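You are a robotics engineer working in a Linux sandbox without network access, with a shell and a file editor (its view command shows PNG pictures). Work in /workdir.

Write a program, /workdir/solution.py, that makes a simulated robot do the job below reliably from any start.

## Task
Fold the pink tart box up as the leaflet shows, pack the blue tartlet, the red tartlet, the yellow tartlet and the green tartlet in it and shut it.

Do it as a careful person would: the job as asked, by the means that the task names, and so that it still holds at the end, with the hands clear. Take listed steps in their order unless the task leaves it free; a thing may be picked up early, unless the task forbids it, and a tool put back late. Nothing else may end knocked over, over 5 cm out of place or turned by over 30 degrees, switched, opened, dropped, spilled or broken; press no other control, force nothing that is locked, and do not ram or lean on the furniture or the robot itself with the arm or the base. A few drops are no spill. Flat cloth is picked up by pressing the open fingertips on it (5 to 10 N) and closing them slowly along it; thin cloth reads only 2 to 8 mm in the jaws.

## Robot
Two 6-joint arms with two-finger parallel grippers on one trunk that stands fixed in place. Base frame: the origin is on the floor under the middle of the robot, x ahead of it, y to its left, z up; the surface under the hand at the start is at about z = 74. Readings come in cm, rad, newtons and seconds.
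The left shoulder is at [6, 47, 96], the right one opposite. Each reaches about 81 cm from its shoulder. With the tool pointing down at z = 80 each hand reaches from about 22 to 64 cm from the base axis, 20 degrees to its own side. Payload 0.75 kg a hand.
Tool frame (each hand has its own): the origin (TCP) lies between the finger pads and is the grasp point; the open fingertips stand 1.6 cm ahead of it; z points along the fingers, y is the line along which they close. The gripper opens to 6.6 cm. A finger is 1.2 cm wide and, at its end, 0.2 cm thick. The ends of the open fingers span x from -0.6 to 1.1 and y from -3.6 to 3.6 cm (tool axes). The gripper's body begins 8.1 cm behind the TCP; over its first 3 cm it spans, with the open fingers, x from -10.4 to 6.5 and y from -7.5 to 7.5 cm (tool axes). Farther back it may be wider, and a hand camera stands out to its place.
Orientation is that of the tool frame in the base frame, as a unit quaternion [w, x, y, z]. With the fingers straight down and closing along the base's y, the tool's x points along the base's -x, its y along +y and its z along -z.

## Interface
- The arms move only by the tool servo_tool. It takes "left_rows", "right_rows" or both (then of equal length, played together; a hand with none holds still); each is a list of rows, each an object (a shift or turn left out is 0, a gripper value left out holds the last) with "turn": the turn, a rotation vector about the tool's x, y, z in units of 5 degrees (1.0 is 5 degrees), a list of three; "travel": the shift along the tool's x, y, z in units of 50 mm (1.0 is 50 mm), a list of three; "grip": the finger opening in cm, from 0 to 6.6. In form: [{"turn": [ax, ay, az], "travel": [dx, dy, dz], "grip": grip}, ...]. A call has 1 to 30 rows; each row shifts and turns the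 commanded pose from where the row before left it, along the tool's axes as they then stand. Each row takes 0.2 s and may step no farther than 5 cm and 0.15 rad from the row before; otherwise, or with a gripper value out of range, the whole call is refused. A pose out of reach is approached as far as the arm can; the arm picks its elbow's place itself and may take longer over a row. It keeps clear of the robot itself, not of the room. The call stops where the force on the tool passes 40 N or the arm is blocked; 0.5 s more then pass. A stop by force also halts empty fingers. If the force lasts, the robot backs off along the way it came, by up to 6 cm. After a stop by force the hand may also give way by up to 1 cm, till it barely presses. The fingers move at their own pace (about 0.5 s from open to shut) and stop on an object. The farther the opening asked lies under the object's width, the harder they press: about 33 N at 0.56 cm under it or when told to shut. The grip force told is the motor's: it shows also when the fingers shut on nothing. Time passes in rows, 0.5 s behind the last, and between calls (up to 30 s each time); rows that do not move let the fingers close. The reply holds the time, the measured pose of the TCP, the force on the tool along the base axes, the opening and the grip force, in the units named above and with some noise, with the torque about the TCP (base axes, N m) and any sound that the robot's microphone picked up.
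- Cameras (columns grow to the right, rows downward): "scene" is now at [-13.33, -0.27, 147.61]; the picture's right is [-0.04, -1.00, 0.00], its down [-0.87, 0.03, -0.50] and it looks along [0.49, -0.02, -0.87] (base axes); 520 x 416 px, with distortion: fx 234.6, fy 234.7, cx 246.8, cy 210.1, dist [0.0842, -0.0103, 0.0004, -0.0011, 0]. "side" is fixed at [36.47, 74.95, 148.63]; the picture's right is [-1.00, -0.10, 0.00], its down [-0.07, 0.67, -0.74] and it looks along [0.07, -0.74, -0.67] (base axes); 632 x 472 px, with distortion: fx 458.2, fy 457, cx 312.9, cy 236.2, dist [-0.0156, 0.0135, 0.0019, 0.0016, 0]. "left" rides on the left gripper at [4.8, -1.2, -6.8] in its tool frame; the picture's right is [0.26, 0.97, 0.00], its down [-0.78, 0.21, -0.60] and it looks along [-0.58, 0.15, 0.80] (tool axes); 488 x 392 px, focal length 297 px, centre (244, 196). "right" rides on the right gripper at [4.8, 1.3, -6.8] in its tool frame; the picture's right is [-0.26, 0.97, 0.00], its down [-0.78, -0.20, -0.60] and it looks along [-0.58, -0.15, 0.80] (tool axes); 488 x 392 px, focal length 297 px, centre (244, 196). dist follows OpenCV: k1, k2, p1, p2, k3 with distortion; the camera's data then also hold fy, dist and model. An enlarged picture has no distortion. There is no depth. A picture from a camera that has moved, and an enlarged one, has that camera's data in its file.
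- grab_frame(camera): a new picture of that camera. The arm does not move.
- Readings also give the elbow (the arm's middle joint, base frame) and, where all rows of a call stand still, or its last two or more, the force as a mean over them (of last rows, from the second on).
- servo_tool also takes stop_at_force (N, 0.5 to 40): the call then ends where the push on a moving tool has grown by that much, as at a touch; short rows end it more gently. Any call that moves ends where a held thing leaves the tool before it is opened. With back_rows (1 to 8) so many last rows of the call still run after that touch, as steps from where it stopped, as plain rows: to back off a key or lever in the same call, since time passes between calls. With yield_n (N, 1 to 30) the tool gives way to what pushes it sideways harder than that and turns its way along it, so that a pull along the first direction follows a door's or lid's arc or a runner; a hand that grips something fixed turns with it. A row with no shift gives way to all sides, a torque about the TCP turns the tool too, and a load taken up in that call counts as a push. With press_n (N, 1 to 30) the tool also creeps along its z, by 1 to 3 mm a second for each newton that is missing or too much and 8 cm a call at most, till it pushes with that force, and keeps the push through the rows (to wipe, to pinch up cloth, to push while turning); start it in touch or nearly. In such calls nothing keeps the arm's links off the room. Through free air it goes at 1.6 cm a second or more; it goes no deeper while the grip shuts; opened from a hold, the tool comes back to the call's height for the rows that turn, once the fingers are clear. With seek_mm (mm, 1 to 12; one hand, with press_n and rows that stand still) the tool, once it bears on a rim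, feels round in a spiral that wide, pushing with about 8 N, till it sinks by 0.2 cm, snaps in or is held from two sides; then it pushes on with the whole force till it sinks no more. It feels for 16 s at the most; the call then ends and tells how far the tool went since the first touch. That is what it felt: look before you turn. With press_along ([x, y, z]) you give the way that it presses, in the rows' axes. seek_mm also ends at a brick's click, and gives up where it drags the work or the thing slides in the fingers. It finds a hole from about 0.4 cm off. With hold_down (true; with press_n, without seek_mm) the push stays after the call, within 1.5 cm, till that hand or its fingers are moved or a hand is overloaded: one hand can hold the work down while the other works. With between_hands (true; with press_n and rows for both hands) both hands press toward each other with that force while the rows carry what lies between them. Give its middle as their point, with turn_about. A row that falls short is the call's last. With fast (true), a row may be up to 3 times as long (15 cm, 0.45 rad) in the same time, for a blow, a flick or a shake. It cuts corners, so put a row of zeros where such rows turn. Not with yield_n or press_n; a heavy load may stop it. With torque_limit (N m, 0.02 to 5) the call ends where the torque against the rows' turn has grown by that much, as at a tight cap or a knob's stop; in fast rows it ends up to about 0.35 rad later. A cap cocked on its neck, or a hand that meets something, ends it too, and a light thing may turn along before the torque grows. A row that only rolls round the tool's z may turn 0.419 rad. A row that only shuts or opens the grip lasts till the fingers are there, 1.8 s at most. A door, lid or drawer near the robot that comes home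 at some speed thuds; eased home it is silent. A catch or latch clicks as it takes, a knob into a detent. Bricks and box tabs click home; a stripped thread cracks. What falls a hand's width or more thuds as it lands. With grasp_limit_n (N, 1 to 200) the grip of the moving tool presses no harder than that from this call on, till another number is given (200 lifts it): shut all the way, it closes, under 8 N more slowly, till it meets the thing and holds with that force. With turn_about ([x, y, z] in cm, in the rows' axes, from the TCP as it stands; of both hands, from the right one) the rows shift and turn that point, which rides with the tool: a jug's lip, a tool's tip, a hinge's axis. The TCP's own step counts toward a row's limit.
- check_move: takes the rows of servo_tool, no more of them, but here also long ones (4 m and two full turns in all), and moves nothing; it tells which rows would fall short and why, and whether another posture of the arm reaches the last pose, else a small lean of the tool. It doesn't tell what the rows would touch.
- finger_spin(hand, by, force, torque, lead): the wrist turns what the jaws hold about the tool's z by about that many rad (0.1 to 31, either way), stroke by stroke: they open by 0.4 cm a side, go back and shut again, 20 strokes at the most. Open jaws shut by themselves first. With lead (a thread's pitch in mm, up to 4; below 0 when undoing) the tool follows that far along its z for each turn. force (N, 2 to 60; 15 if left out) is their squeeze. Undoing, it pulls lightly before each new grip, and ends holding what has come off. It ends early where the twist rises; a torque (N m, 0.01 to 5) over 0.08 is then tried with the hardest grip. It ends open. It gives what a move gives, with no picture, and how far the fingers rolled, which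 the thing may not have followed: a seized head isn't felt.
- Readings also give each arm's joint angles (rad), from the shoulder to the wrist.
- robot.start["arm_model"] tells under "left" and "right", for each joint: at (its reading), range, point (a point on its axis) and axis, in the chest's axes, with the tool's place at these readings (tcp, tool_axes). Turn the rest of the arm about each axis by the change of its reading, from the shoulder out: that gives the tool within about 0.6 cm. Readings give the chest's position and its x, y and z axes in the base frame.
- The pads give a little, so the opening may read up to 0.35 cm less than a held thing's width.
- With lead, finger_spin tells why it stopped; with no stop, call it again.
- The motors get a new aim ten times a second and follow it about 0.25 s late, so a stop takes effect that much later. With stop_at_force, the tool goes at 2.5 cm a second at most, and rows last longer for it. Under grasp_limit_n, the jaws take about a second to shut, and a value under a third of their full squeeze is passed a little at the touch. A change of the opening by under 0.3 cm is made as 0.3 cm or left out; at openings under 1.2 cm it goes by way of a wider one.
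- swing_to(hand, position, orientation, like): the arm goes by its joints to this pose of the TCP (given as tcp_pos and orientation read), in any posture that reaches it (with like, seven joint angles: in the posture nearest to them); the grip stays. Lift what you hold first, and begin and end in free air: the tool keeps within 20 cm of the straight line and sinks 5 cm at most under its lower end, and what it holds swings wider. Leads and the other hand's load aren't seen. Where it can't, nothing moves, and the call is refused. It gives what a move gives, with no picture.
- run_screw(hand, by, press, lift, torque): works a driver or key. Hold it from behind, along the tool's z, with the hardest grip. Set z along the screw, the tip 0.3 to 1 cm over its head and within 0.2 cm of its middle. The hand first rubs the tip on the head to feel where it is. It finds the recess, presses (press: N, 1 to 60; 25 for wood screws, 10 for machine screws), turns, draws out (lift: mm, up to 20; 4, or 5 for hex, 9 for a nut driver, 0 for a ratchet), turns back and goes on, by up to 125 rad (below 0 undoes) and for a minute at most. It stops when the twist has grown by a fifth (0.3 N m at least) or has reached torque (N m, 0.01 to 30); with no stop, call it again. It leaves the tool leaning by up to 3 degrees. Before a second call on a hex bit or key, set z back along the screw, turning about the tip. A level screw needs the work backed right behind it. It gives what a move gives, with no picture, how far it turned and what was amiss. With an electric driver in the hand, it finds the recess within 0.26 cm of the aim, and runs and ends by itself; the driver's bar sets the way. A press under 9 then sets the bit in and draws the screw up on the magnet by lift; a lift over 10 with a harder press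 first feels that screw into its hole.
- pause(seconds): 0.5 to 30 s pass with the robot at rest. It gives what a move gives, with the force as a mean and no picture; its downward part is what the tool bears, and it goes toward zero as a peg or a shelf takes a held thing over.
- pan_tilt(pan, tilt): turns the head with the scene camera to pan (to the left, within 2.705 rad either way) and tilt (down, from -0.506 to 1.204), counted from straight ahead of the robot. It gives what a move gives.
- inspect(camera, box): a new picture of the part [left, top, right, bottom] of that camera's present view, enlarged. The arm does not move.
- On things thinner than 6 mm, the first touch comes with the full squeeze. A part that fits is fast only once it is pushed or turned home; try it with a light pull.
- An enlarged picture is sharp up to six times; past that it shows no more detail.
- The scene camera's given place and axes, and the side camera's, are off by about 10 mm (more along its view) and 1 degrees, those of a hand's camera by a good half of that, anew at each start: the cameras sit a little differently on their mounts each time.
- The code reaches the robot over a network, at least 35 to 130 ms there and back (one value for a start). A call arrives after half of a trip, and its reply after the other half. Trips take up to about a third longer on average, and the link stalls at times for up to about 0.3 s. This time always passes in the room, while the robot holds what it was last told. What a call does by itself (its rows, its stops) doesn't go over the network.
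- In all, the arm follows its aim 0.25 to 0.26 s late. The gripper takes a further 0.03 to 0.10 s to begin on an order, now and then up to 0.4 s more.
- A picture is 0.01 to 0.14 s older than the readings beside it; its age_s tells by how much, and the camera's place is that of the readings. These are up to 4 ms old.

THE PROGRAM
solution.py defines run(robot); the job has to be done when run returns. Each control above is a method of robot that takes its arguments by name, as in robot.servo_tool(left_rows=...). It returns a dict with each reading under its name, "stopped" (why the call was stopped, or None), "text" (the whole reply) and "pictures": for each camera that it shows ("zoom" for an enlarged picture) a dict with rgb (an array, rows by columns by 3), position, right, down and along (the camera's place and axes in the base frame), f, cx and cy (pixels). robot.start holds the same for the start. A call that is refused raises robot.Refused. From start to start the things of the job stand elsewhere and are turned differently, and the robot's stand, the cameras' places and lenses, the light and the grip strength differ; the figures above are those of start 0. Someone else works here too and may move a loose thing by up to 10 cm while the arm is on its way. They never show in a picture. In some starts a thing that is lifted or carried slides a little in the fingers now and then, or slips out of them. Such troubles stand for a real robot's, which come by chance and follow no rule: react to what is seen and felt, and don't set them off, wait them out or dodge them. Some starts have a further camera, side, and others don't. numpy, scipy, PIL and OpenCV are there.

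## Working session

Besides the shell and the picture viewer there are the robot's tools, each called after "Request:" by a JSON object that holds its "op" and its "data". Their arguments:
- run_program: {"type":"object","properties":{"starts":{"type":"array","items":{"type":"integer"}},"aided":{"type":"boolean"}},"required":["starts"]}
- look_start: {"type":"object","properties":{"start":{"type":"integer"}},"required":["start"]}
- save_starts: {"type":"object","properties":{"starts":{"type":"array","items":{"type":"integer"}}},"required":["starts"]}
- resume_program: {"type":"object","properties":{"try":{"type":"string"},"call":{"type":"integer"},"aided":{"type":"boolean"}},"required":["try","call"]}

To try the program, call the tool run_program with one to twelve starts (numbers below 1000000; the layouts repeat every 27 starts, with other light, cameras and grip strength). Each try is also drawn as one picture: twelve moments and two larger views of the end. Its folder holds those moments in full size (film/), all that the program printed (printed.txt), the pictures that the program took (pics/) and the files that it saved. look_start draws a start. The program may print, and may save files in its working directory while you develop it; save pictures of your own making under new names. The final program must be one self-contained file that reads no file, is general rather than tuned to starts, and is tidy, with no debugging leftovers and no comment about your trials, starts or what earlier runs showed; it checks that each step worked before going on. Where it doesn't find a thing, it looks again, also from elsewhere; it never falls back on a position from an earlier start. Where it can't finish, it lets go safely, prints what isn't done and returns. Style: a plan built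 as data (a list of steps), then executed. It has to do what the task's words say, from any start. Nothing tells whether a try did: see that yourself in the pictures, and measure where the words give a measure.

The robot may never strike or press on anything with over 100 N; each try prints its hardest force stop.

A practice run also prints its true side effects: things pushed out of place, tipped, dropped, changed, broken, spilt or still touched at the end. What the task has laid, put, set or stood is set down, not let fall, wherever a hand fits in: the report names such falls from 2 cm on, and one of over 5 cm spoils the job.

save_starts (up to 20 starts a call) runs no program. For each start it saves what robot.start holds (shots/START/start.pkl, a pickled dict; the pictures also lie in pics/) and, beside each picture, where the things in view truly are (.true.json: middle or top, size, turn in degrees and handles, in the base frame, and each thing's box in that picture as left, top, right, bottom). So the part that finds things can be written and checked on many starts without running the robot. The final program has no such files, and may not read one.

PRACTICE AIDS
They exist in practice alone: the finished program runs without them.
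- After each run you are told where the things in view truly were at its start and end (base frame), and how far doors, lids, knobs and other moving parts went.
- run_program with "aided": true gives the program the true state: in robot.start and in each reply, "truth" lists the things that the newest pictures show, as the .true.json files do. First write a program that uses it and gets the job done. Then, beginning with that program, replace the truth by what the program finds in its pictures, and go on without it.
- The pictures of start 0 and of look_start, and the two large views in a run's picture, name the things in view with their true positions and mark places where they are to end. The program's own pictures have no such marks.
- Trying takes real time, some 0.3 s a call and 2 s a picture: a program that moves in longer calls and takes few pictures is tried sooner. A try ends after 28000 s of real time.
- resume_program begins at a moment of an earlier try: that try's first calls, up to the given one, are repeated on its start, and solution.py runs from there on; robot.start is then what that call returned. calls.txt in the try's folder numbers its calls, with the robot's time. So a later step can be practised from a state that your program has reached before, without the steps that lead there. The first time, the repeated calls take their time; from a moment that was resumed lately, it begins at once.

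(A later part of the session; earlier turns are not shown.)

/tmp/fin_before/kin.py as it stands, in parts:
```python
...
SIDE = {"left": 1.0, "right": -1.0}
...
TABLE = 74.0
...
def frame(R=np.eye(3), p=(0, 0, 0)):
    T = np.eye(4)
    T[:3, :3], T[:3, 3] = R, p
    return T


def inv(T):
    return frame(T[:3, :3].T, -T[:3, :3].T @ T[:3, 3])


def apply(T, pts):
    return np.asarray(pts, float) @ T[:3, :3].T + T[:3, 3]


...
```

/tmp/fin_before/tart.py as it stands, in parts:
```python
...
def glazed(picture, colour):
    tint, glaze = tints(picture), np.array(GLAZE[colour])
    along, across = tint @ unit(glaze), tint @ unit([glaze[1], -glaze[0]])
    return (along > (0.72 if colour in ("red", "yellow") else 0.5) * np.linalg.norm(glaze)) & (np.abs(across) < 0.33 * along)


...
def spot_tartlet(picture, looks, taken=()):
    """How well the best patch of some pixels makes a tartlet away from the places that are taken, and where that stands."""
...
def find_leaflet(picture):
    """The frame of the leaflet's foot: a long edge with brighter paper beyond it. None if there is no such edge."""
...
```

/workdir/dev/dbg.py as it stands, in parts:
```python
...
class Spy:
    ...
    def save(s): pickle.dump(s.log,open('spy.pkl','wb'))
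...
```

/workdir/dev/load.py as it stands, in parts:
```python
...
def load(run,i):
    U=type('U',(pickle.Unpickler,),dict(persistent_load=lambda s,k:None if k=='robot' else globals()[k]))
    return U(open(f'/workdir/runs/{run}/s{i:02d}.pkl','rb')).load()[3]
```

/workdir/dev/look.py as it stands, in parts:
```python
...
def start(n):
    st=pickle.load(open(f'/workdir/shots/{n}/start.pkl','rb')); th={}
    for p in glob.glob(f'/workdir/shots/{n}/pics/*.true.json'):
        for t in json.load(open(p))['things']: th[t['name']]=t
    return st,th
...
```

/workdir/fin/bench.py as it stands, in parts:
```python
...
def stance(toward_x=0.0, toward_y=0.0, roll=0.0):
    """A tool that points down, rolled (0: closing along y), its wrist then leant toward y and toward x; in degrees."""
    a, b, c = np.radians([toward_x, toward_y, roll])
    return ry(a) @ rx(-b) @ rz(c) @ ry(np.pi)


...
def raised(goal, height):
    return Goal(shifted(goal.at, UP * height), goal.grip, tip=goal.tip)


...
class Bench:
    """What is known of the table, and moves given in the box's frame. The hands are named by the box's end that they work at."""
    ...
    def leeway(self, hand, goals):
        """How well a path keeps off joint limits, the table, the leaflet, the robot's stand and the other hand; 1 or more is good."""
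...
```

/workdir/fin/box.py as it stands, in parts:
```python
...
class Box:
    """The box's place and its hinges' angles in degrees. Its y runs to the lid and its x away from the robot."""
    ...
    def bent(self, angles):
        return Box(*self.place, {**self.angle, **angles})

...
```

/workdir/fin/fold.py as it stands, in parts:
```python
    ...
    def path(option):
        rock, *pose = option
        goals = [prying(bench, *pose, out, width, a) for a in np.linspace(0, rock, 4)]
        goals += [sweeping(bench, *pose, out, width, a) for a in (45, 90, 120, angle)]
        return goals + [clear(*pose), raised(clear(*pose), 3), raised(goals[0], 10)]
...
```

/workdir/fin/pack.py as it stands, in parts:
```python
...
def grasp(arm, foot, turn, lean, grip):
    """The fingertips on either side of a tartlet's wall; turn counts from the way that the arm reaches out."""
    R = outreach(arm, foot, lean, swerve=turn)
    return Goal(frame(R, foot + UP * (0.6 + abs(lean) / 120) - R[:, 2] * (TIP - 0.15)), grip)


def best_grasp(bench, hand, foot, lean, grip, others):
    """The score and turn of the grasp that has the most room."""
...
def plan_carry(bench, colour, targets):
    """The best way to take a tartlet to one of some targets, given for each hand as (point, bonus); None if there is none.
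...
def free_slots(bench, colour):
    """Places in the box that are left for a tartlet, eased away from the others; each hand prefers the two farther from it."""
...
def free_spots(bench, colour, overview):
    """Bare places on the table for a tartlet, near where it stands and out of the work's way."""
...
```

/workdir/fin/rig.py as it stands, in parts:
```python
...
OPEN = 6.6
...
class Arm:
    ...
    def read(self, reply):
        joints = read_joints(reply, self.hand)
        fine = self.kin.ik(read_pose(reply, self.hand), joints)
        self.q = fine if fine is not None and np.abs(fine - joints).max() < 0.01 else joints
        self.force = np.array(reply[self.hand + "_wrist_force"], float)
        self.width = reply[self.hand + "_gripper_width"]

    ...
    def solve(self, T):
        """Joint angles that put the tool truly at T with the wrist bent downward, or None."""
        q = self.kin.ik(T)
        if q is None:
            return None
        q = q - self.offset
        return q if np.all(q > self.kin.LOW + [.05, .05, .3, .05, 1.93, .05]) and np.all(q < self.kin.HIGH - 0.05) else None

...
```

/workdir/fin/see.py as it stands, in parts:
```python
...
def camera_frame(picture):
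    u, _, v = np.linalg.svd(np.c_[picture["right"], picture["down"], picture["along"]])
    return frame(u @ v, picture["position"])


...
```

```bash
cd /workdir && cat fin/kin.py; tail -110 runs/074_start1060/calls.txt | awk '{printf "%s %s %s | ", $1,$2,$4}'; ls runs/074_start1060/pics | tail -60 | tr '\n' ' '
```

```text
import re
from collections import namedtuple
from contextlib import suppress
from functools import partial
from itertools import product

import cv2
import numpy as np
from numpy.lib.stride_tricks import sliding_window_view
from scipy.ndimage import gaussian_filter1d, map_coordinates
from scipy.optimize import least_squares
from scipy.spatial import cKDTree
from scipy.spatial.distance import cdist
from scipy.spatial.transform import Rotation

SIDE = {"left": 1.0, "right": -1.0}
X, Y, UP = np.eye(3)
TABLE = 74.0


def unit(v):
    v = np.asarray(v, float)
    return v / np.linalg.norm(v)


def rot(v):
    return cv2.Rodrigues(np.asarray(v, float))[0]


def rotvec(R):
    return Rotation.from_matrix(R).as_rotvec()


def frame(R=np.eye(3), p=(0, 0, 0)):
    T = np.eye(4)
    T[:3, :3], T[:3, 3] = R, p
    return T


def inv(T):
    return frame(T[:3, :3].T, -T[:3, :3].T @ T[:3, 3])


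def apply(T, pts):
    return np.asarray(pts, float) @ T[:3, :3].T + T[:3, 3]


def wrap(a):
    return (a + np.pi) % (2 * np.pi) - np.pi


def rx(a):
    c, s = np.cos(a), np.sin(a)
    return np.array([[1, 0, 0], [0, c, -s], [0, s, c]])


def ry(a):
    c, s = np.cos(a), np.sin(a)
    return np.array([[c, 0, s], [0, 1, 0], [-s, 0, c]])


def rz(a):
    c, s = np.cos(a), np.sin(a)
    return np.array([[c, -s, 0], [s, c, 0], [0, 0, 1]])


class Kinematics:
    """Closed-form model of one arm: yaw, shoulder, elbow, forearm roll, wrist pitch, wrist roll."""
    UPPER, BEND, FORE, HAND = 30.594, 0.1974, 30.0, 19.98
    LOW = np.array([-3.054, -1.815, 0.035, -3.054, -1.832, -3.054])
    HIGH = np.array([3.054, 1.221, 3.106, 3.054, 2.199, 3.054])

    def __init__(self, hand):
        self.s = -SIDE[hand]
        self.shoulder = np.array([6.0, 47.0 * SIDE[hand], 96.0])

    def chain(self, q):
        """Elbow, wrist and the tool's frame."""
        A = rz(self.s * q[0])
        elbow = self.shoulder + A @ ry(q[1] + self.BEND) @ [0, 0, self.UPPER]
        F = A @ ry(q[1] + q[2])
        wrist = elbow + F[:, 2] * self.FORE
        R = F @ rz(self.s * q[3]) @ ry(q[4]) @ rz(self.s * q[5])
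        return elbow, wrist, frame(R, wrist + R[:, 2] * self.HAND)

    def fk(self, q):
        return self.chain(q)[2]

    def ik(self, T, near=None):
        """Joint angles for a tool frame, or None where the wrist is out of reach."""
        w = T[:3, 3] - T[:3, 2] * self.HAND - self.shoulder
        yaw, r, d = np.arctan2(w[1], w[0]), np.hypot(w[0], w[1]), np.linalg.norm(w)
        c = (d * d - self.UPPER ** 2 - self.FORE ** 2) / (2 * self.UPPER * self.FORE)
        if abs(c) > 1:
            return None
        fold = np.arccos(c)
        lean = np.arctan2(r, w[2]) - np.arctan2(self.FORE * np.sin(fold), self.UPPER + self.FORE * c)
        q1, q2 = lean - self.BEND, fold + self.BEND
        W = (rz(yaw) @ ry(q1 + q2)).T @ T[:3, :3]
        a, b, g = np.arctan2(W[1, 2], W[0, 2]), np.arccos(np.clip(W[2, 2], -1, 1)), np.arctan2(W[2, 1], -W[2, 0])
        options = [np.array([self.s * yaw, q1, q2, self.s * a, b, self.s * g]),
                   np.array([self.s * yaw, q1, q2, self.s * wrap(a + np.pi), -b, self.s * wrap(g + np.pi)])]
        if near is None:
            return options[0]
        return min(options, key=lambda o: np.abs(o - near).sum() + 9 * np.any((o < self.LOW - 0.08) | (o > self.HIGH + 0.08)))

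    def jacobian(self, q):
        T = self.fk(q)
        J = np.zeros((6, 6))
        for j in range(6):
            U = self.fk(q + 1e-5 * np.eye(6)[j])
            D = U[:3, :3] @ T[:3, :3].T
            J[:, j] = np.r_[U[:3, 3] - T[:3, 3], D[2, 1], D[0, 2], D[1, 0]] / 1e-5
        return J


def read_pose(reply, hand):
    w, x, y, z = reply[hand + "_orientation"]
    return frame(Rotation.from_quat([x, y, z, w]).as_matrix(), reply[hand + "_tcp_pos"])


def read_joints(reply, hand):
    return np.delete(np.array(reply[hand + "_joint angles"], float), 2)
453 1017.8 servo_tool | 454 1018.6 servo_tool | 455 1019.4 servo_tool | 456 1020.1 servo_tool | 457 1020.2 grab_frame | 458 1022.0 servo_tool | 459 1023.2 servo_tool | 460 1024.8 servo_tool | 461 1026.1 servo_tool | 462 1030.3 servo_tool | 463 1030.4 inspect | 464 1030.7 inspect | 465 1031.1 inspect | 466 1031.3 inspect | 467 1035.2 servo_tool | 468 1035.3 grab_frame | 469 1036.1 servo_tool | 470 1039.4 servo_tool | 471 1044.3 servo_tool | 472 1045.5 servo_tool | 473 1045.6 grab_frame | 474 1047.1 servo_tool | 475 1047.9 servo_tool | 476 1048.0 grab_frame | 477 1049.8 servo_tool | 478 1051.0 servo_tool | 479 1052.6 servo_tool | 480 1053.8 servo_tool | 481 1057.9 servo_tool | 482 1058.0 inspect | 483 1058.2 inspect | 484 1058.7 inspect | 485 1059.0 inspect | 486 1062.8 servo_tool | 487 1062.8 grab_frame | 488 1063.9 servo_tool | 489 1067.1 servo_tool | 490 1068.4 inspect | 491 1068.6 inspect | 492 1072.3 servo_tool | 493 1072.4 grab_frame | 494 1073.4 servo_tool | 495 1076.7 servo_tool | 496 1084.7 servo_tool | 497 1085.7 servo_tool | 498 1086.9 servo_tool | 499 1087.0 grab_frame | 500 1088.0 servo_tool | 501 1088.0 grab_frame | 502 1089.8 servo_tool | 503 1091.0 servo_tool | 504 1092.6 servo_tool | 505 1093.9 servo_tool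 | 506 1100.5 servo_tool | 507 1101.3 servo_tool | 508 1101.4 inspect | 509 1101.8 inspect | 510 1102.2 inspect | 511 1102.4 inspect | 512 1106.1 servo_tool | 513 1106.2 grab_frame | 514 1107.2 servo_tool | 515 1110.4 servo_tool | 516 1111.6 inspect | 517 1111.8 inspect | 518 1115.8 servo_tool | 519 1115.8 grab_frame | 520 1116.8 servo_tool | 521 1120.1 servo_tool | 522 1128.1 servo_tool | 523 1128.9 servo_tool | 524 1130.1 servo_tool | 525 1130.1 grab_frame | 526 1131.1 servo_tool | 527 1131.8 servo_tool | 528 1131.9 grab_frame | 529 1133.7 servo_tool | 530 1134.8 servo_tool | 531 1136.5 servo_tool | 532 1137.7 servo_tool | 533 1138.8 servo_tool | 534 1145.6 servo_tool | 535 1146.4 servo_tool | 536 1146.5 inspect | 537 1146.7 inspect | 538 1147.0 inspect | 539 1147.3 inspect | 540 1151.0 servo_tool | 541 1151.1 grab_frame | 542 1152.1 servo_tool | 543 1155.3 servo_tool | 544 1156.3 inspect | 545 1156.5 inspect | 546 1160.3 servo_tool | 547 1160.4 grab_frame | 548 1161.4 servo_tool | 549 1164.6 servo_tool | 550 1168.8 servo_tool | 551 1170.0 servo_tool | 552 1170.1 grab_frame | 553 1171.6 servo_tool | 554 1171.7 grab_frame | 555 1173.4 servo_tool | 556 1174.6 servo_tool | 557 1176.2 servo_tool | 558 1177.4 servo_tool | 559 1181.4 servo_tool | 560 1183.0 servo_tool | 561 1184.2 servo_tool | 562 1185.8 servo_tool | 538_zoom.json 538_zoom.png 539_zoom.json 539_zoom.png 540_zoom.json 540_zoom.png 541_zoom.json 541_zoom.png 543_left.json 543_left.png 546_zoom.json 546_zoom.png 547_zoom.json 547_zoom.png 549_left.json 549_left.png 555_left.json 555_left.png 557_left.json 557_left.png 565_zoom.json 565_zoom.png 566_zoom.json 566_zoom.png 567_zoom.json 567_zoom.png 568_zoom.json 568_zoom.png 570_left.json 570_left.png 573_zoom.json 573_zoom.png 574_zoom.json 574_zoom.png 576_left.json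 576_left.png 582_left.json 582_left.png 585_left.json 585_left.png 593_zoom.json 593_zoom.png 594_zoom.json 594_zoom.png 595_zoom.json 595_zoom.png 596_zoom.json 596_zoom.png 599_left.json 599_left.png 602_zoom.json 602_zoom.png 603_zoom.json 603_zoom.png 605_left.json 605_left.png 610_left.json 610_left.png 612_left.json 612_left.png 
```

```bash
cd /workdir && cat fin/bench.py
```

```text
HALF_TIP = 0.45
STAND = (18.1, 86.6)
WORK_X, WORK_YAW = 39.8, 1.5
TABLE_VIEW = [(x, y, TABLE) for x in (22, 80) for y in (-62, 62)]
BOX_VIEW = [(x, y, 0) for x in (-15, 15) for y in (-21, 35)] + [(0, 8, 24)]

Hold = namedtuple("Hold", "role stances point")
Spot = namedtuple("Spot", "y skew room span least")


def stance(toward_x=0.0, toward_y=0.0, roll=0.0):
    """A tool that points down, rolled (0: closing along y), its wrist then leant toward y and toward x; in degrees."""
    a, b, c = np.radians([toward_x, toward_y, roll])
    return ry(a) @ rx(-b) @ rz(c) @ ry(np.pi)


def outreach(arm, point, lean, roll=0.0, swerve=0.0):
    """A tool that leans from straight down the way the arm reaches out to a point; in degrees."""
    way = point - arm.kin.shoulder
    return rz(np.arctan2(way[1], way[0]) + np.radians(swerve)) @ ry(np.radians(180 - lean)) @ rz(np.radians(roll))


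def arc(out, angle):
    """The direction of a panel that lay along out and is raised by angle (degrees)."""
    return out * np.cos(np.radians(angle)) + UP * np.sin(np.radians(angle))


def through(at, *keys, n=4):
    """The goals that at gives on the way from one tuple of its arguments to the next."""
    return [at(*v) for a, b in zip(keys, keys[1:]) for v in np.linspace(a, b, n + 1)[1:]]


def raised(goal, height):
    return Goal(shifted(goal.at, UP * height), goal.grip, tip=goal.tip)


def hand_balls(arm, q, grip):
    """Middles and radii of balls that enclose a hand and its forearm."""
    elbow, wrist, T = arm.kin.chain(q + arm.offset)
    balls = ([(0, y, -8.4, 2.2) for y in (-6, -3, 0, 3, 6)] + [(x, 0, -12.6, 3.1) for x in (-10.5, -7, -3.5)]
             + [(5, -1.2 * SIDE[arm.hand], -8, 1.9), (0, 0, -12, 4), (0, 0, -17, 4.2)]
             + [(0, s * (grip / 2 + y), z, r) for s in (-1, 1) for y, z, r in ((1.6, -5, 2.2), (0.8, -1.8, 1.4))])
    balls = np.array(balls, float)
    fore = wrist + np.linspace(0, 1, 7)[:, None] * (elbow - wrist)
    return np.r_[apply(T, balls[:, :3]), fore], np.r_[balls[:, 3], np.full(7, 4.2)]


class Bench:
    """What is known of the table, and moves given in the box's frame. The hands are named by the box's end that they work at."""

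    def __init__(self, robot):
        self.rig = Rig(robot)
        self.arm, self.calibration = self.rig.arm, Calibration(self.rig)
        self.box, self.leaflet = Box(WORK_X, 0, 0), None
        self.tartlets, self.fallen, self.missed = {}, set(), []
        self.holding, self.overbent, self.attempt = None, {}, 0

    @property
    def locked(self):
        """Whether the inner wall's tabs have been heard to click into their slots."""
        return "click" in self.rig.heard

    @property
    def B(self):
        return self.box.frame

    @property
    def sense(self):
        """1 where the lid lies to the left, else -1."""
        return np.sign(np.cos(self.box.place[2]))

    @property
    def front(self):
        return "right" if self.sense > 0 else "left"

    @property
    def back(self):
        return "left" if self.sense > 0 else "right"

    def holds(self, hand):
        return self.holding is not None and getattr(self, self.holding.role) == hand

    def look(self, *unsure):
        """Finds the box anew. Each of unsure is a tuple of hinges that may stand at any angle."""
        picture = self.rig.scene_picture(apply(self.B, BOX_VIEW))
        box, votes = fit_box(picture, self.box, {})
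        if votes[0].sum() < 3 * votes[1].sum():
            found = search_box(self.rig.scene_picture(TABLE_VIEW), self.box, self.box.place[2] + np.radians(np.arange(-40, 41, 4)))
            if np.linalg.norm(found.place[:2] - box.place[:2]) > 3:
                picture = self.rig.scene_picture(apply(found.frame, BOX_VIEW))
            box = max(fit_box(picture, box, {}), fit_box(picture, found, {}), key=lambda fit: merit(fit[1]))[0]
        for names in unsure:
            box = scan_hinges(picture, box, names)
        box, votes = fit_box(picture, box, {name: 3 for name in HINGES if box.angle[name]}, 0.5, (6, 3))
        if merit(votes) < 20:
            raise Failed("the box cannot be made out")
        self.box = box
        return picture

    def expect(self, angles):
        self.box = self.box.bent(angles)

    def goal(self, R, point, grip=0.0, finger=None, push=(0, 0, 0), corner=-UP):
        """The tool turned as R with a fingertip's corner at point; finger and corner are the ways in which they lie."""
        y = 0.0 if finger is None else np.sign(R[:, 1] @ finger) * grip / 2
        tip, mirror = np.array([HALF_TIP * np.clip(R[:, 0] @ corner * 5, -1, 1), y, TIP]), np.diag([1, self.sense, 1])
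        return Goal(self.B @ frame(R @ mirror, point - R @ tip), grip, self.B[:3, :3] @ push, mirror @ tip)

    def off_leaflet(self, points):
        """How far points keep off the propped-up leaflet and the space behind it."""
        if self.leaflet is None:
            return np.full(len(points), 99.0)
        x, y, z = apply(inv(self.leaflet), points).T
        return np.max([0.5 * z - 0.87 * x, np.abs(y) - 20.5, z - 30], 0)

    def leeway(self, hand, goals):
        """How well a path keeps off joint limits, the table, the leaflet, the robot's stand and the other hand; 1 or more is good."""
        arm, other = self.arm[hand], self.arm["left" if hand == "right" else "right"]
        there, size = hand_balls(other, other.aim, other.grip)
        worst, joints, walls = [], [arm.solve(goal.at) for goal in goals], 4 * (self.box.angle["near side"] > 45)
        if any(q is None for q in joints) or np.ptp(joints, axis=0).max() > 4.5:
            return np.full(8, -9.0)
        for goal, q in zip(goals, joints):
            here, radii = hand_balls(arm, q, goal.grip)
            inside = np.abs(apply(inv(self.B), here[:11])[:, :2]).max(1) < 8.2 + radii[:11] / 2
            worst.append([(q[4] - 0.1) / 0.25, (q[2] - 0.4) / 0.45, (3.0 - abs(q[3])) / 0.2, (3.0 - abs(q[5])) / 0.15,
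                          (np.linalg.norm(here[:, None] - there, axis=2) - radii[:, None] - size).min() / 1.5,
                          (here[:11, 2] - walls * inside - radii[:11] - TABLE).min() / 2.5,
                          (np.maximum(here[:, 0] - STAND[0], here[:, 2] - STAND[1]) - radii).min() / 0.5,
                          (self.off_leaflet(here) - radii).min() + 0.5])
        return np.min(worst, 0)

    def choose(self, hand, path, options, enough=1.0):
        """The first of some options whose path has enough leeway, else the one with the most."""
        scores = [min(self.leeway(hand, path(option)).min(), enough) for option in options]
        if max(scores) < -0.3:
            raise Failed(f"the {hand} hand has no room")
        return options[int(np.argmax(scores))]

    def run(self, hand, goals, speed=2.0, **options):
        self.rig.run([{hand: goal} for goal in goals], speed, **options)

    def rise(self, *hands, height=14.0):
        """Goes straight up as far as a tool can keep its turn, and the rest of the way by the shoulder."""
        straight, swung = {}, {}
        for hand in hands:
            arm, T = self.arm[hand], self.arm[hand].goal()
            q = arm.aim
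            while T[2, 3] < TABLE + height - 0.25:
                higher = arm.solve(shifted(T, UP * 0.5))
                if higher is None or np.abs(higher - q).max() > 0.15:
                    swing = (TABLE + height - T[2, 3]) / np.linalg.norm((T[:3, 3] - arm.kin.shoulder)[:2])
                    swung[hand] = Goal(q - np.eye(6)[1] * swing)
                    break
                q, T = higher, shifted(T, UP * 0.5)
                straight[hand] = Goal(T)
        if straight or swung:
            self.rig.run([stage for stage in (straight, swung) if stage], 3.0)

    def travel(self, hand, goal):
        """Goes by the joints to a goal in free air, by way of a point nearer its own side where the other hand is in the way."""
        arm = self.arm[hand]
        inner = min(arm.goal(), goal.at, key=lambda T: T[1, 3] * SIDE[hand])

        def room(goals):
            ends = [arm.aim] + [arm.solve(goal.at) for goal in goals]
            if any(q is None for q in ends):
                return -9
            way = np.concatenate([np.linspace(a, b, 14) for a, b in zip(ends, ends[1:])])
            return min(self.leeway(hand, [Goal(arm.kin.fk(q + arm.offset), OPEN) for q in way])[4:].min(), 2.0)
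        vias = [[Goal(shifted(inner, (dx, dy * SIDE[hand], dz)), goal.grip)]
                for dx, dy, dz in ((0, 7, 0), (0, 12, 3), (-5, 10, 3), (5, 10, 3))]
        self.run(hand, max([[goal]] + [via + [goal] for via in vias], key=room), 3.5, joints=True)

    def park(self, *hands):
        """Takes hands up and aside, out of the head camera's view of the table."""
        if any(map(self.holds, hands)):
            self.holding = None
        ends = {hand: frame(stance(-10, 10 * SIDE[hand], -45 * SIDE[hand]), [32, 42 * SIDE[hand], TABLE + 24]) for hand in hands}
        away = [hand for hand in hands if np.abs(ends[hand] - self.arm[hand].goal()).max() > 2]
        self.rise(*away, height=24.0 if self.box.angle["back wall"] > 25 else 14.0)
        for hand in sorted(away, key=lambda hand: -self.arm[hand].goal()[1, 3] * SIDE[hand]):
            self.travel(hand, Goal(ends[hand]))

    def let_go(self):
        """Frees whatever the hands pinch or press, opens them wide so that nothing hangs on a finger, and parks them."""
        def open_by(gap):
            self.rig.run([{hand: Goal(grip=min(arm.width + gap, OPEN)) for hand, arm in self.arm.items()}], rows=5, grasp_limit_n=200)

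        def ease_off():
            self.rig.run([{hand: Goal(arm.aim - np.eye(6)[1] * 0.025) for hand, arm in self.arm.items()}], rows=3)
        self.holding = None
        for move in [partial(open_by, 1.5), ease_off, partial(open_by, OPEN)] + [partial(self.park, *SIDE)] * 3:
            with suppress(Failed, self.rig.robot.Refused):
                move()

    def hover(self, hand, goal, gap=1.0, height=12.0, settle=True):
        """Comes down from above to rest a gap over a goal."""
        self.travel(hand, raised(goal, max(TABLE + height - goal.at[2, 3], gap)))
        self.run(hand, [raised(goal, gap)])
        if settle:
            self.rig.settle(hand)

    def plant(self, hand, goal, force):
        self.run(hand, [goal, Goal(push=-UP * force)], rows=3)

    def bear(self, hand, reading):
        """Presses harder till the hand's force reading has come up to a value."""
        arm = self.arm[hand]
        for _ in range(4):
            missing = reading - np.linalg.norm(arm.force)
            if missing > 1.2:
                self.run(hand, [Goal(push=arm.push - UP * min(missing / 1.7, 5))] * 4)

    def insist(self, hand, goal, normal):
        """Changes the push along a normal until the fingertip rests at its goal."""
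        arm, n = self.arm[hand], self.B[:3, :3] @ normal
        for _ in range(4):
            self.rig.wait(1.5)
            miss = (apply(goal.at, goal.tip) - apply(arm.pose(), goal.tip)) @ n
            give = ((arm.kin.jacobian(arm.q)[:3].T @ n) ** 2 / arm.STIFF).sum() / 100
            if abs(miss) > 0.08:
                self.run(hand, [Goal(push=arm.push + n * np.clip(miss / give, -3, 3))], rows=2)

    def wanted(self, spot):
        """The box as it should lie at a spot: square to the robot, and nearer to it where the leaflet leaves too little room."""
        yaw = np.radians(90 - (90 - WORK_YAW) * self.sense)
        for x in np.arange(WORK_X, spot.least, -0.25):
            box = self.box.moved([x, (spot.y - spot.skew * (WORK_X - x)) * self.sense, yaw])
            if self.off_leaflet(apply(box.frame, [(spot.room, y, 0) for y in np.linspace(*spot.span, 15)])).min() > 0:
                break
        return box

    def astray(self, spot):
        """How far the box lies from a spot, and by how many degrees it is turned."""
        miss = self.wanted(spot).place - self.box.place
        return np.hypot(miss[0], miss[1] / 1.5), abs(np.degrees(wrap(miss[2])))

    def way_to(self, spot, n=12):
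        """The box on its way from where it lies to a spot."""
        miss = self.wanted(spot).place - self.box.place
        return [self.box.moved(self.box.place + np.r_[miss[:2], wrap(miss[2])] * t) for t in np.linspace(0, 1, n + 1)]

    def drag(self, spot):
        """Drags the box to a spot and squares it, one fingertip on its base and one on its lid, a stretch at a time."""
        def places(point):
            return np.array([apply(box.frame, [*point, CARD]) for box in self.way_to(spot)])

        def stretch(hand, point):
            return np.abs(np.linalg.norm((places(point) - self.arm[hand].kin.shoulder)[:, :2], axis=1) - 44).max()

        def track(hand, option):
            point, lean, roll = option
            turns = [outreach(self.arm[hand], p, lean, roll) for p in places(point)]
            return [Goal(frame(R, p - R @ [0, 0, TIP] + UP * HALF_TIP * abs(R[2, 0])), 0.0) for R, p in zip(turns, places(point))]
        self.park(*SIDE)
        self.look()
        flat, options = self.box.angle["far side"] < 20, {}
        points = {self.front: product((0, 5, -5), [-4.5]) if flat else [(0, 1)],
                  self.back: product((0, 5, -5) if flat else [0], (22, 18))}
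        for hand in points:
            ways = product(sorted(points[hand], key=partial(stretch, hand)), (10, 20, 0, 30, -10), (0, 90, -90))
            options[hand] = self.choose(hand, partial(track, hand), list(ways))
            self.hover(hand, track(hand, options[hand])[0])
        before = self.box.place
        self.look()
        if np.abs(self.box.place - before).max() > 1.5:
            raise Failed("the box has been moved")
        for _ in range(7):
            tracks, stages = {hand: track(hand, option) for hand, option in options.items()}, []
            n = int(120 / max(10, *(np.linalg.norm(goals[-1].at[:3, 3] - goals[0].at[:3, 3]) for goals in tracks.values()))) + 1
            for hand, goals in tracks.items():
                pull = goals[-1].at[:3, 3] - goals[0].at[:3, 3]
                push, rest = 3 * pull / max(np.linalg.norm(pull), 1.0) - UP * 7, [Goal(push=-UP * 7)] * 3
                dragging = [Goal(goal.at, 0.0, push) for goal in goals[:n]]
                stages.append([raised(goals[0], 1), goals[0], goals[0]] + rest + dragging + rest + [raised(goals[n - 1], 1)])
            self.rig.run([dict(zip(options, stage)) for stage in zip(*stages)], 0.6)
            self.box = self.way_to(spot)[n - 1]
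            self.look()
            if np.all(np.less(self.astray(spot), (0.7, 1.5))):
                break
        self.park(*SIDE)

    def slide(self, hand, spot):
        """Slides the box to a spot by the hand that holds it down."""
        arm, way = self.arm[hand], np.r_[self.wanted(spot).place[:2] - self.box.place[:2], 0]
        light = Goal(push=-UP * 7)
        self.run(hand, [light, Goal(shifted(arm.goal(), way), push=unit(way) * 3 - UP * 7), light, Goal(push=arm.push)], 0.5, rows=3)
        self.box = self.box.moved(self.box.place + way)
        self.look()

    def hold(self, hold, spot, tolerance):
        """Sees to it that the box lies at a spot, with a hand holding it down."""
        hand = getattr(self, hold.role)

        def at(how):
            return self.goal(stance(*how), [*hold.point, CARD])

        def on_point():
            return np.linalg.norm(apply(inv(self.B) @ self.arm[hand].pose(), [0, 0, TIP])[:2] - hold.point) < 1.6
        self.look()
        if np.any(np.greater(self.astray(spot), (10, tolerance))):
            self.drag(spot)
        if self.holding != hold or not on_point():
            self.park(*SIDE)
            self.look()
            goal = at(self.choose(hand, lambda how: [at(how)], hold.stances))
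            self.hover(hand, goal)
            self.look()
            if not on_point():
                raise Failed("the box has been moved")
            self.plant(hand, goal, 14)
            self.holding = hold
            self.look()
        if self.astray(spot)[0] > 0.8:
            self.slide(hand, spot)
```

```bash
cd /workdir && cat > dev/mont.py <<'E'
import sys,glob,os
from PIL import Image, ImageDraw
r=sys.argv[1]; lo=int(sys.argv[2]); hi=int(sys.argv[3])
P=[p for p in sorted(glob.glob(r+'/pics/*.png'),key=lambda p:int(os.path.basename(p).split('_')[0])) if lo<=int(os.path.basename(p).split('_')[0])<=hi and (len(sys.argv)<5 or sys.argv[4] in p.split('/')[-1])]
w,h=300,240; n=5
im=Image.new('RGB',(n*w,h*((len(P)+n-1)//n)))
for i,p in enumerate(P):
    a=Image.open(p).convert('RGB'); a.thumbnail((w,h)); xy=(i%n*w,i//n*h); im.paste(a,xy); ImageDraw.Draw(im).text((xy[0]+3,xy[1]+3),os.path.basename(p),fill='yellow')
im.save('/workdir/pics/mont1060.png')
E
python3 dev/mont.py runs/074_start1060 470 620 left; sed -n 415,462p runs/074_start1060/calls.txt | awk '{printf "%s %s %s | ", $1,$2,$4}'; ls dev
```

```text
415 949.9 servo_tool | 416 953.5 servo_tool | 417 954.5 servo_tool | 418 957.4 servo_tool | 419 957.5 inspect | 420 963.8 inspect | 421 967.2 servo_tool | 422 972.7 servo_tool | 423 972.8 inspect | 424 973.1 inspect | 425 978.3 servo_tool | 426 979.5 servo_tool | 427 979.6 grab_frame | 428 980.9 servo_tool | 429 981.7 servo_tool | 430 982.5 servo_tool | 431 982.6 grab_frame | 432 984.3 servo_tool | 433 987.3 servo_tool | 434 988.7 servo_tool | 435 992.5 servo_tool | 436 996.2 servo_tool | 437 996.3 inspect | 438 997.4 servo_tool | 439 998.8 servo_tool | 440 1000.6 servo_tool | 441 1002.0 servo_tool | 442 1003.8 servo_tool | 443 1004.8 servo_tool | 444 1009.1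 servo_tool | 445 1009.1 inspect | 446 1009.4 inspect | 447 1009.9 inspect | 448 1010.2 inspect | 449 1014.1 servo_tool | 450 1015.2 servo_tool | 451 1015.3 grab_frame | 452 1016.9 servo_tool | 453 1017.8 servo_tool | 454 1018.6 servo_tool | 455 1019.4 servo_tool | 456 1020.1 servo_tool | 457 1020.2 grab_frame | 458 1022.0 servo_tool | 459 1023.2 servo_tool | 460 1024.8 servo_tool | 461 1026.1 servo_tool | 462 1030.3 servo_tool | blank.py
build.sh
calib.py
check.py
dbg.py
dry.py
e1.py
e10.py
e2.py
e3.py
e3b.py
e4.py
e5.py
e6.py
e7.py
e8.py
e9.py
fit0.py
hook
ids.py
kin.py
last.sh
lint.py
load.py
logs.sh
look.py
mk.sh
mkids.py
mont.py
moves.py
old_shut.txt
peek.py
probe_body.py
prystat.py
raw.py
replay.py
resume
rig.py
scanset.py
sheet.py
sim.py
slackfit.py
stub.py
t.sh
t_pry.py
t_sync.py
tart.py
trace.py
```

View /workdir/pics/mont1060.png

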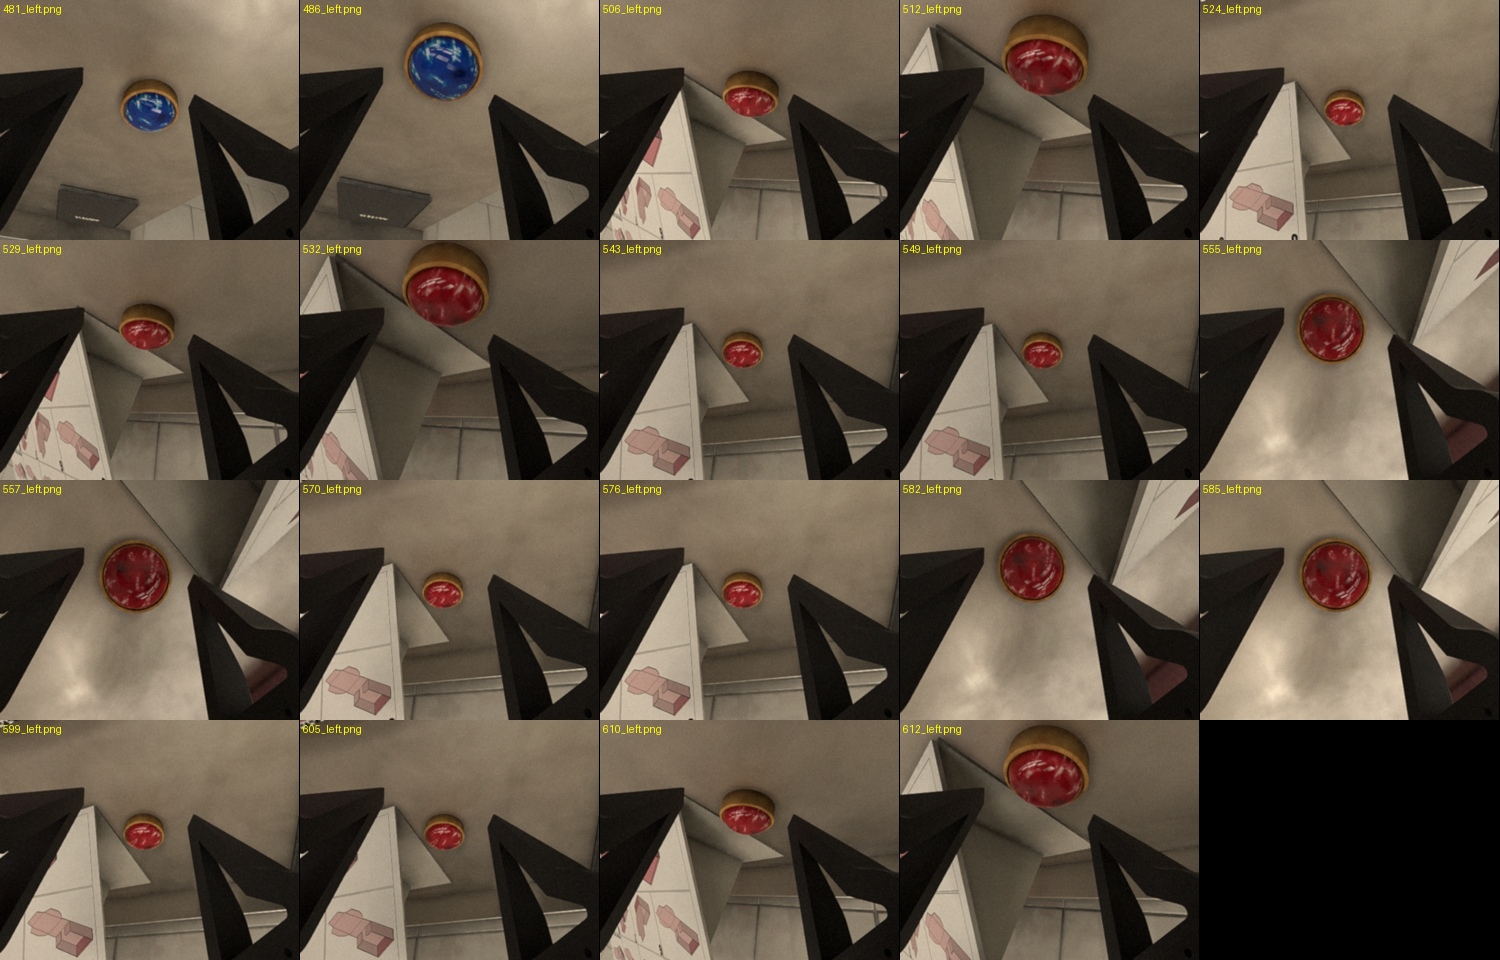

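```bash
cd /workdir; cat dev/stub.py | head -70; echo ------; head -40 dev/dry.py; echo -----; cat dev/load.py; sed -n 85,125p fin/tart.py; grep -n "leaflet" fin/plan.py fin/calib.py; ls runs/074_start1060/pics | sort -n | head -24 | tr '\n' ' '; cat runs/074_start1060/pics/610_left.json
```

```text
"""kinematic stand-in for the robot: catches crashes and unreachable poses before a real run"""
import sys,pickle,json,runpy,copy,glob,numpy as np,cv2
sys.path.insert(0,'/workdir/dev')
from kin import *
exec(open('/workdir/dev/blank.py').read())
class Refused(Exception): pass
class Stub:
    Refused=Refused
    def __init__(s,n):
        s.start=pickle.load(open(f'/workdir/shots/{n}/start.pkl','rb')); th={}
        for f in glob.glob(f'/workdir/shots/{n}/pics/*.true.json'):
            for t in json.load(open(f))['things']: th[t['name']]=t
        s.start['truth']=list(th.values()); b=th['pink tart box']; s.B=frame(rz(np.radians(b['yaw'])),b['centre'][:2]+[74])
        s.K={h:Kinematics(h) for h in SIDE}; s.cmd={h:read_pose(s.start,h) for h in SIDE}; s.q={h:s.K[h].ik(s.cmd[h],read_joints(s.start,h)) for h in SIDE}
        s.g={h:6.6 for h in SIDE}; s.t=0; s.n=0; s.pics=0
        s.cam={h:inv(s.cmd[h])@frame(np.c_[tuple(s.start['pictures'][h][k] for k in('right','down','along'))],s.start['pictures'][h]['position']) for h in SIDE}
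    def reply(s):
        r={k:v for k,v in s.start.items() if k!='arm_model'}; r['pictures']={}; r['time_s']=s.t; r['text']=''
        for h in SIDE:
            T=s.K[h].fk(s.q[h]); x,y,z,w=Rotation.from_matrix(T[:3,:3]).as_quat()
            r[h+'_tcp_pos']=T[:3,3].tolist(); r[h+'_orientation']=[w,x,y,z]; r[h+'_joint angles']=np.insert(s.q[h],2,0).tolist(); r[h+'_gripper_width']=s.g[h]
        return r
    def servo_tool(s,**kw):
        s.n+=1; L=set()
        for h in SIDE:
            rows=kw.get(h+'_rows')
            if not rows: continue
            assert 1<=len(rows)<=30; L.add(len(rows))
            for row in rows:
                t=np.array(row.get('travel',[0,0,0]))*5; a=np.radians(np.array(row.get('turn',[0,0,0]))*5)
                assert np.linalg.norm(t)<=5 and np.linalg.norm(a)<=.15,(t,a)
                s.cmd[h]=s.cmd[h]@frame(rot(a),t); q=s.K[h].ik(s.cmd[h],s.q[h]); assert q is not None
                e=q-s.q[h]-[0,-.004,0,0,-.003,0]; d=np.array([0.003,0.016,0.008,0.004,0.005,0.003]); s.q[h]=s.q[h]+e-np.clip(e,-d,d); s.g[h]=row.get('grip',s.g[h])
        assert len(L)==1; s.t+=.6+.2*L.pop()
        return s.reply()
    def pause(s,seconds): s.t+=seconds; return s.reply()
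    def check_move(s,**kw): return {"text":""}
    def pan_tilt(s,pan,tilt): return s.reply()
    def grab_frame(s,camera):
        s.pics+=1; p=dict(s.start['pictures'][camera])
        if camera in SIDE:
            C=s.K[camera].fk(s.q[camera])@s.cam[camera]; p.update(position=C[:3,3],right=C[:3,0],down=C[:3,1],along=C[:3,2])
            v,u=np.mgrid[:392,:488]; d=np.stack([(u-p['cx'])/p['f'],(v-p['cy'])/p['f'],u*0+1],-1)@(inv(s.B)@C)[:3,:3].T; o=(inv(s.B)@C)[:3,3]
            P=o+d*((CARD-o[2])/np.minimum(d[...,2],-1e-3))[...,None]
            tex=np.full((1600,800,3),(130,115,100),'u1'); cv2.fillPoly(tex,[np.round((OUTLINE+[20,40])*20).astype(int)],(200,125,125),cv2.LINE_AA)
            p['rgb']=cv2.remap(tex,((P[...,0]+20)*20).astype('f4'),((P[...,1]+40)*20).astype('f4'),cv2.INTER_LINEAR,borderValue=(130,115,100))
        return {'pictures':{camera:p},'truth':s.start['truth'],'text':''}
    def inspect(s,camera,box):
        s.pics+=1; return {'pictures':{'zoom':dict(s.start['pictures'][camera])},'truth':s.start['truth'],'text':''}
if __name__=='__main__':
    import os; os.makedirs('/tmp/stub',exist_ok=True); os.chdir('/tmp/stub')
    for n in sys.argv[1:]:
        r=Stub(int(n)); runpy.run_path('/workdir/solution.py')['run'](r); print('== stub',n,'time',round(r.t),'calls',r.n,'pics',r.pics)
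------
"""kinematic dry run: the worst leeway of every step as the box's place varies"""
import sys; sys.path.insert(0,'/workdir/dev')
from look import *
g=fin('kin','box','see','track','tart','rig','calib','bench','fold','lid','pack','plan'); globals().update(g)
st,th=start(25)
class R: start=st
W=[]
def play(rig,paths,**o):
    for i in range(len(next(iter(paths.values())))):
        for h,p in paths.items():
            a=rig.arm[h]; a.aim,a.grip,a.push=p[i]; a.q=a.aim; a.width=max(a.grip,5.2)
        if i%2==0:
            for h in paths: a=rig.arm[h]; W.append(B[0].leeway(h,[Goal(a.goal(),a.grip)]))
    rig.heard='click'
Rig.play=play; Rig.wait=lambda *a:None; Bench.look=lambda *a:None; Bench.slide=lambda *a:None; Bench.bear=lambda *a:None; Bench.drag=lambda *a:None; B=[0]
_c=Bench.choose; H=[]
def ch(b,h,p,*o):
    r=_c(b,h,p,*o); H.append(r); return r
Bench.choose=ch
def trial(dx,dy,yaw,steps):
    b=B[0]=Bench(R); b.park(*SIDE); out=[]
    for i in steps:
        s=PLAN[i]; b.box=Box(WORK_X+dx,(s.spot or NEAR_WING).y+dy,np.radians(yaw),b.box.angle); W.clear()
        try:
            if s.hold: b.hold(s.hold,s.spot,99)
            s.action(b); w=np.min(W,0); w[5]+=.5; out.append('%4.1f%s'%(w.min(),'weorhtsl'[w.argmin()])+(' %-18s'%(str(H[-1][:2]).replace(' ','')+str(H[-1][2][1]) if i in(5,6,13,14,15) else H[-1],) if sys.argv[3:] else ''))
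        except Failed as e: out.append(' ---'+str(e)[-1]); b.holding=None; [setattr(a,'aim',Bench(R).arm[h].aim) for h,a in b.arm.items()]; b.park(*SIDE)
    print('%4.1f %4.1f %3d'%(dx,dy,yaw),*out,flush=True)
if __name__=='__main__':
    steps=eval(sys.argv[2]) if sys.argv[2:] else list(range(5,16))+[20]
    print(' '*13,*['%5d'%i for i in steps])
    for c in eval(sys.argv[1]): trial(*c,steps)
-----
"""exec(open('dev/load.py').read()); b=load('058_start7',19): the fin/ code with a snapshot's bench."""
import pickle
exec(''.join(open(f'/workdir/fin/{f}.py').read()+'\n' for f in 'head kin box see track tart rig calib bench fold lid pack plan'.split()))
np.set_printoptions(precision=2,suppress=True,linewidth=200)
def load(run,i):
    U=type('U',(pickle.Unpickler,),dict(persistent_load=lambda s,k:None if k=='robot' else globals()[k]))
    return U(open(f'/workdir/runs/{run}/s{i:02d}.pkl','rb')).load()[3]


def find_leaflet(picture):
    """The frame of the leaflet's foot: a long edge with brighter paper beyond it. None if there is no such edge."""
    corner, step = np.array([40.0, -70.0]), 0.5
    light = top_view(picture, lightness(picture), corner, (50, 140), TABLE, step)
    rise = np.zeros_like(light)
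    rise[2:-2] = np.clip(np.log((light[4:] + 0.05) / (light[:-4] + 0.05)), -0.15, 0.15) * (np.minimum(light[4:], light[:-4]) > 0.55)
    t, options = np.arange(-48, 48.1, 0.5), []
    for yaw in np.radians(np.arange(-30, 31, 2)):
        line = np.zeros((101, 101), "f4")
        line[np.round(50 - t * np.sin(yaw)).astype(int), np.round(50 + t * np.cos(yaw)).astype(int)] = np.where(np.abs(t) < 40, 1, -0.7)
        score = cv2.filter2D(rise, -1, line / 80, borderType=cv2.BORDER_CONSTANT)
        options.append((score.max(), *(corner + np.array(np.unravel_index(score.argmax(), score.shape)) * step), yaw))
    score, x, y, yaw = max(options)
    return frame(rz(yaw), [x, y, TABLE]) if score > 0.075 else None


def bare_spots(picture):
    """Points of the table within easy reach that have nothing dark or coloured near them."""
    corner, step = np.array([25.0, -55.0]), 0.5
    light = top_view(picture, lightness(picture), corner, (45, 110), TABLE, step)
    tint = top_view(picture, tints(picture), corner, (45, 110), TABLE, step)
    bare = cv2.medianBlur(((light > 0.55) & (np.abs(tint) < 0.13).all(-1)).astype("u1"), 5)
    room = cv2.distanceTransform(bare, cv2.DIST_L2, 3) * step
    return [np.array([x, y, TABLE]) for x in range(35, 60, 2) for y in range(-47, 48, 2)
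            if room[int((x - corner[0]) / step), int((y - corner[1]) / step)] > 3.5]
fin/plan.py:22:    bench.leaflet = find_leaflet(rig.scene_picture(TABLE_VIEW))
fin/plan.py:44:    bench.leaflet = find_leaflet(rig.scene_picture(TABLE_VIEW))
000_left.json 000_left.png 000_right.json 000_right.png 000_scene.json 000_scene.png 000_side.json 000_side.png 004_zoom.json 004_zoom.png 005_zoom.json 005_zoom.png 006_zoom.json 006_zoom.png 007_zoom.json 007_zoom.png 008_zoom.json 008_zoom.png 011_left.json 011_left.png 012_right.json 012_right.png 014_left.json 014_left.png {"position": [53.38, 19.45, 83.66], "right": [0.6624, 0.7429, -0.0967], "down": [0.3639, -0.2061, 0.9083], "along": [0.6548, -0.6369, -0.4068], "f": 296.7, "cx": 244.0, "cy": 196.0, "age_s": 0.02}
```

```bash
cd /workdir && cat > dev/t_far.py <<'E'
import sys,json,time; sys.path.insert(0,'/workdir/dev')
exec(open('/workdir/dev/load.py').read())
from PIL import Image
st=pickle.load(open('/workdir/shots/25/start.pkl','rb'))
class R: start=st
def pic(n):
    p=json.load(open(f'/workdir/runs/074_start1060/pics/{n}.json')); p['rgb']=np.array(Image.open(f'/workdir/runs/074_start1060/pics/{n}.png').convert('RGB'))
    p['told']=p['frame']=camera_frame(p); return p
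def bench():
    b=Bench(R); b.rig.heard='click'
    for h,a in b.arm.items(): a.aim=a.q=a.solve(frame(stance(-10, 10 * SIDE[h], -45 * SIDE[h]), [32, 42 * SIDE[h], TABLE + 24]))
    b.box=Box(39.9,3.1,np.radians(177)).bent({'near side':90,'far side':90,'front wall':90,'lid':5})
    b.tartlets={'blue':np.array([36.5,-.8,74]),'red':np.array([64.1,9.8,74]),'yellow':np.array([52.8,-35.3,74]),'green':np.array([28.9,-51.6,74])}
    return b
if __name__=='__main__':
    b=bench()
    for n in ('593_zoom','595_zoom'):
        p=pic(n); L=find_leaflet(p); print(n,None if L is None else (L[:3,3],np.degrees(np.arctan2(L[1,0],L[0,0]))), spot_tartlet(p,glazed(p,'red')))
        if L is not None: b.leaflet=L; ov=p
    for n in ('506_left','555_left','610_left'):
        p=pic(n); print(n,spot_tartlet(p,glazed(p,'red')))
    print('local',apply(inv(b.leaflet),b.tartlets['red']))
    for dx,dy in ((0,0),(-1,0),(-1,1),(1,0),(0,-1)):
        b.tartlets['red']=np.array([64.1+dx,9.8+dy,74]); foot=b.tartlets['red']; print('--',foot)
        for lean in (20,30,40,50,60):
            s,t=best_grasp(b,'left',foot,lean,OPEN,[]); g=grasp(b.arm['left'],foot,t,lean,OPEN)
            print(lean,round(s,2),t,b.leeway('left',[g,raised(g,8)]))
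        print(plan_carry(b,'red',free_slots(b,'red')), plan_carry(b,'red',free_spots(b,'red',ov)))
E
python3 dev/t_far.py
```

```text
593_zoom (array([ 62., -13.,  74.]), np.float64(0.0)) (np.float32(0.7600898), array([66.5 , 10.75, 74.  ]))
595_zoom (array([ 62., -13.,  74.]), np.float64(0.0)) (np.float32(0.77664685), array([66.5 , 10.75, 74.  ]))
506_left (np.float32(0.6509255), array([62.25, 10.  , 74.  ]))
555_left (np.float32(0.60315907), array([64.5 ,  9.75, 74.  ]))
610_left (np.float32(0.65052843), array([62.25, 10.  , 74.  ]))
local [ 2.1 22.8  0. ]
-- [64.1  9.8 74. ]
20 -9.0 0 [-9. -9. -9. -9. -9. -9. -9. -9.]
30 0.71 0 [ 2.5   0.71 15.   20.   31.81  1.85 24.17  2.22]
40 1.0 0 [ 1.07  1.4  15.   20.   32.19  1.22 25.29  2.44]
50 0.53 20 [ 1.1   1.59  9.19 10.4  31.07  0.54 24.07  1.72]
60 -0.17 -10 [ 0.49  1.97  3.19  3.3  34.2  -0.16 24.25  2.85]
Carry(score=np.float64(0.5489093596385164), hand='left', lean=30, pick=0, place=10, target=array([42.77, -1.36, 74.28])) Carry(score=np.float64(0.6397213032151882), hand='left', lean=40, pick=0, place=30, target=array([49., 31., 74.]))
-- [63.1  9.8 74. ]
20 -9.0 0 [-9. -9. -9. -9. -9. -9. -9. -9.]
30 0.93 0 [ 2.31  0.93 15.   20.   31.59  1.85 24.58  3.11]
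40 0.99 10 [ 1.12  1.5  13.08 16.48 31.27  1.22 26.34  2.92]
50 0.53 20 [ 1.06  1.72  8.79  9.83 30.87  0.54 24.54  2.61]
60 -0.17 10 [ 0.54  2.08  2.89  2.88 32.04 -0.16 24.63  3.16]
Carry(score=np.float64(0.7261252515622418), hand='left', lean=-30, pick=-160, place=-150, target=array([42.77, -1.36, 74.28])) Carry(score=np.float64(0.6453924588705198), hand='left', lean=40, pick=10, place=30, target=array([49., 31., 74.]))
-- [63.1 10.8 74. ]
20 -9.0 0 [-9. -9. -9. -9. -9. -9. -9. -9.]
30 1.0 0 [ 2.2   1.06 15.   20.   32.11  1.85 24.58  3.08]
40 0.99 10 [ 1.04  1.59 12.97 16.33 31.78  1.22 27.26  2.89]
50 0.53 20 [ 1.03  1.8   8.54  9.47 31.38  0.54 24.59  2.58]
60 -0.17 10 [ 0.58  2.16  2.72  2.64 32.54 -0.16 24.67  3.13]
Carry(score=np.float64(0.7261252515622418), hand='left', lean=-30, pick=-160, place=-150, target=array([42.77, -1.36, 74.28])) Carry(score=np.float64(0.6669900768800665), hand='left', lean=30, pick=0, place=40, target=array([49., 31., 74.]))
-- [65.1  9.8 74. ]
20 -9.0 0 [-9. -9. -9. -9. -9. -9. -9. -9.]
30 -9.0 0 [-9. -9. -9. -9. -9. -9. -9. -9.]
40 1.0 0 [ 1.22  1.24 15.   20.   32.39  1.22 24.51  1.55]
50 0.53 20 [ 1.15  1.44  9.58 10.97 31.14  0.54 22.62  0.83]
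60 -0.17 10 [ 0.45  1.85  3.56  3.82 32.39 -0.16 22.93  1.38]
Carry(score=np.float64(0.30919643206640496), hand='left', lean=40, pick=0, place=-50, target=array([43.1 ,  4.94, 74.28])) Carry(score=np.float64(0.6337951916287011), hand='left', lean=40, pick=0, place=30, target=array([49., 31., 74.]))
-- [64.1  8.8 74. ]
20 -9.0 0 [-9. -9. -9. -9. -9. -9. -9. -9.]
30 -9.0 0 [-9. -9. -9. -9. -9. -9. -9. -9.]
40 1.0 0 [ 1.17  1.3  15.   20.   31.69  1.22 24.25  2.46]
50 0.53 20 [ 1.13  1.5   9.44 10.77 30.58  0.54 23.15  1.76]
60 -0.17 10 [ 0.47  1.89  3.42  3.63 31.72 -0.16 23.34  2.3 ]
Carry(score=np.float64(0.30919643206640496), hand='left', lean=40, pick=0, place=-50, target=array([43.1 ,  4.94, 74.28])) Carry(score=np.float64(0.6315135012705481), hand='left', lean=40, pick=0, place=30, target=array([49., 31., 74.]))
```

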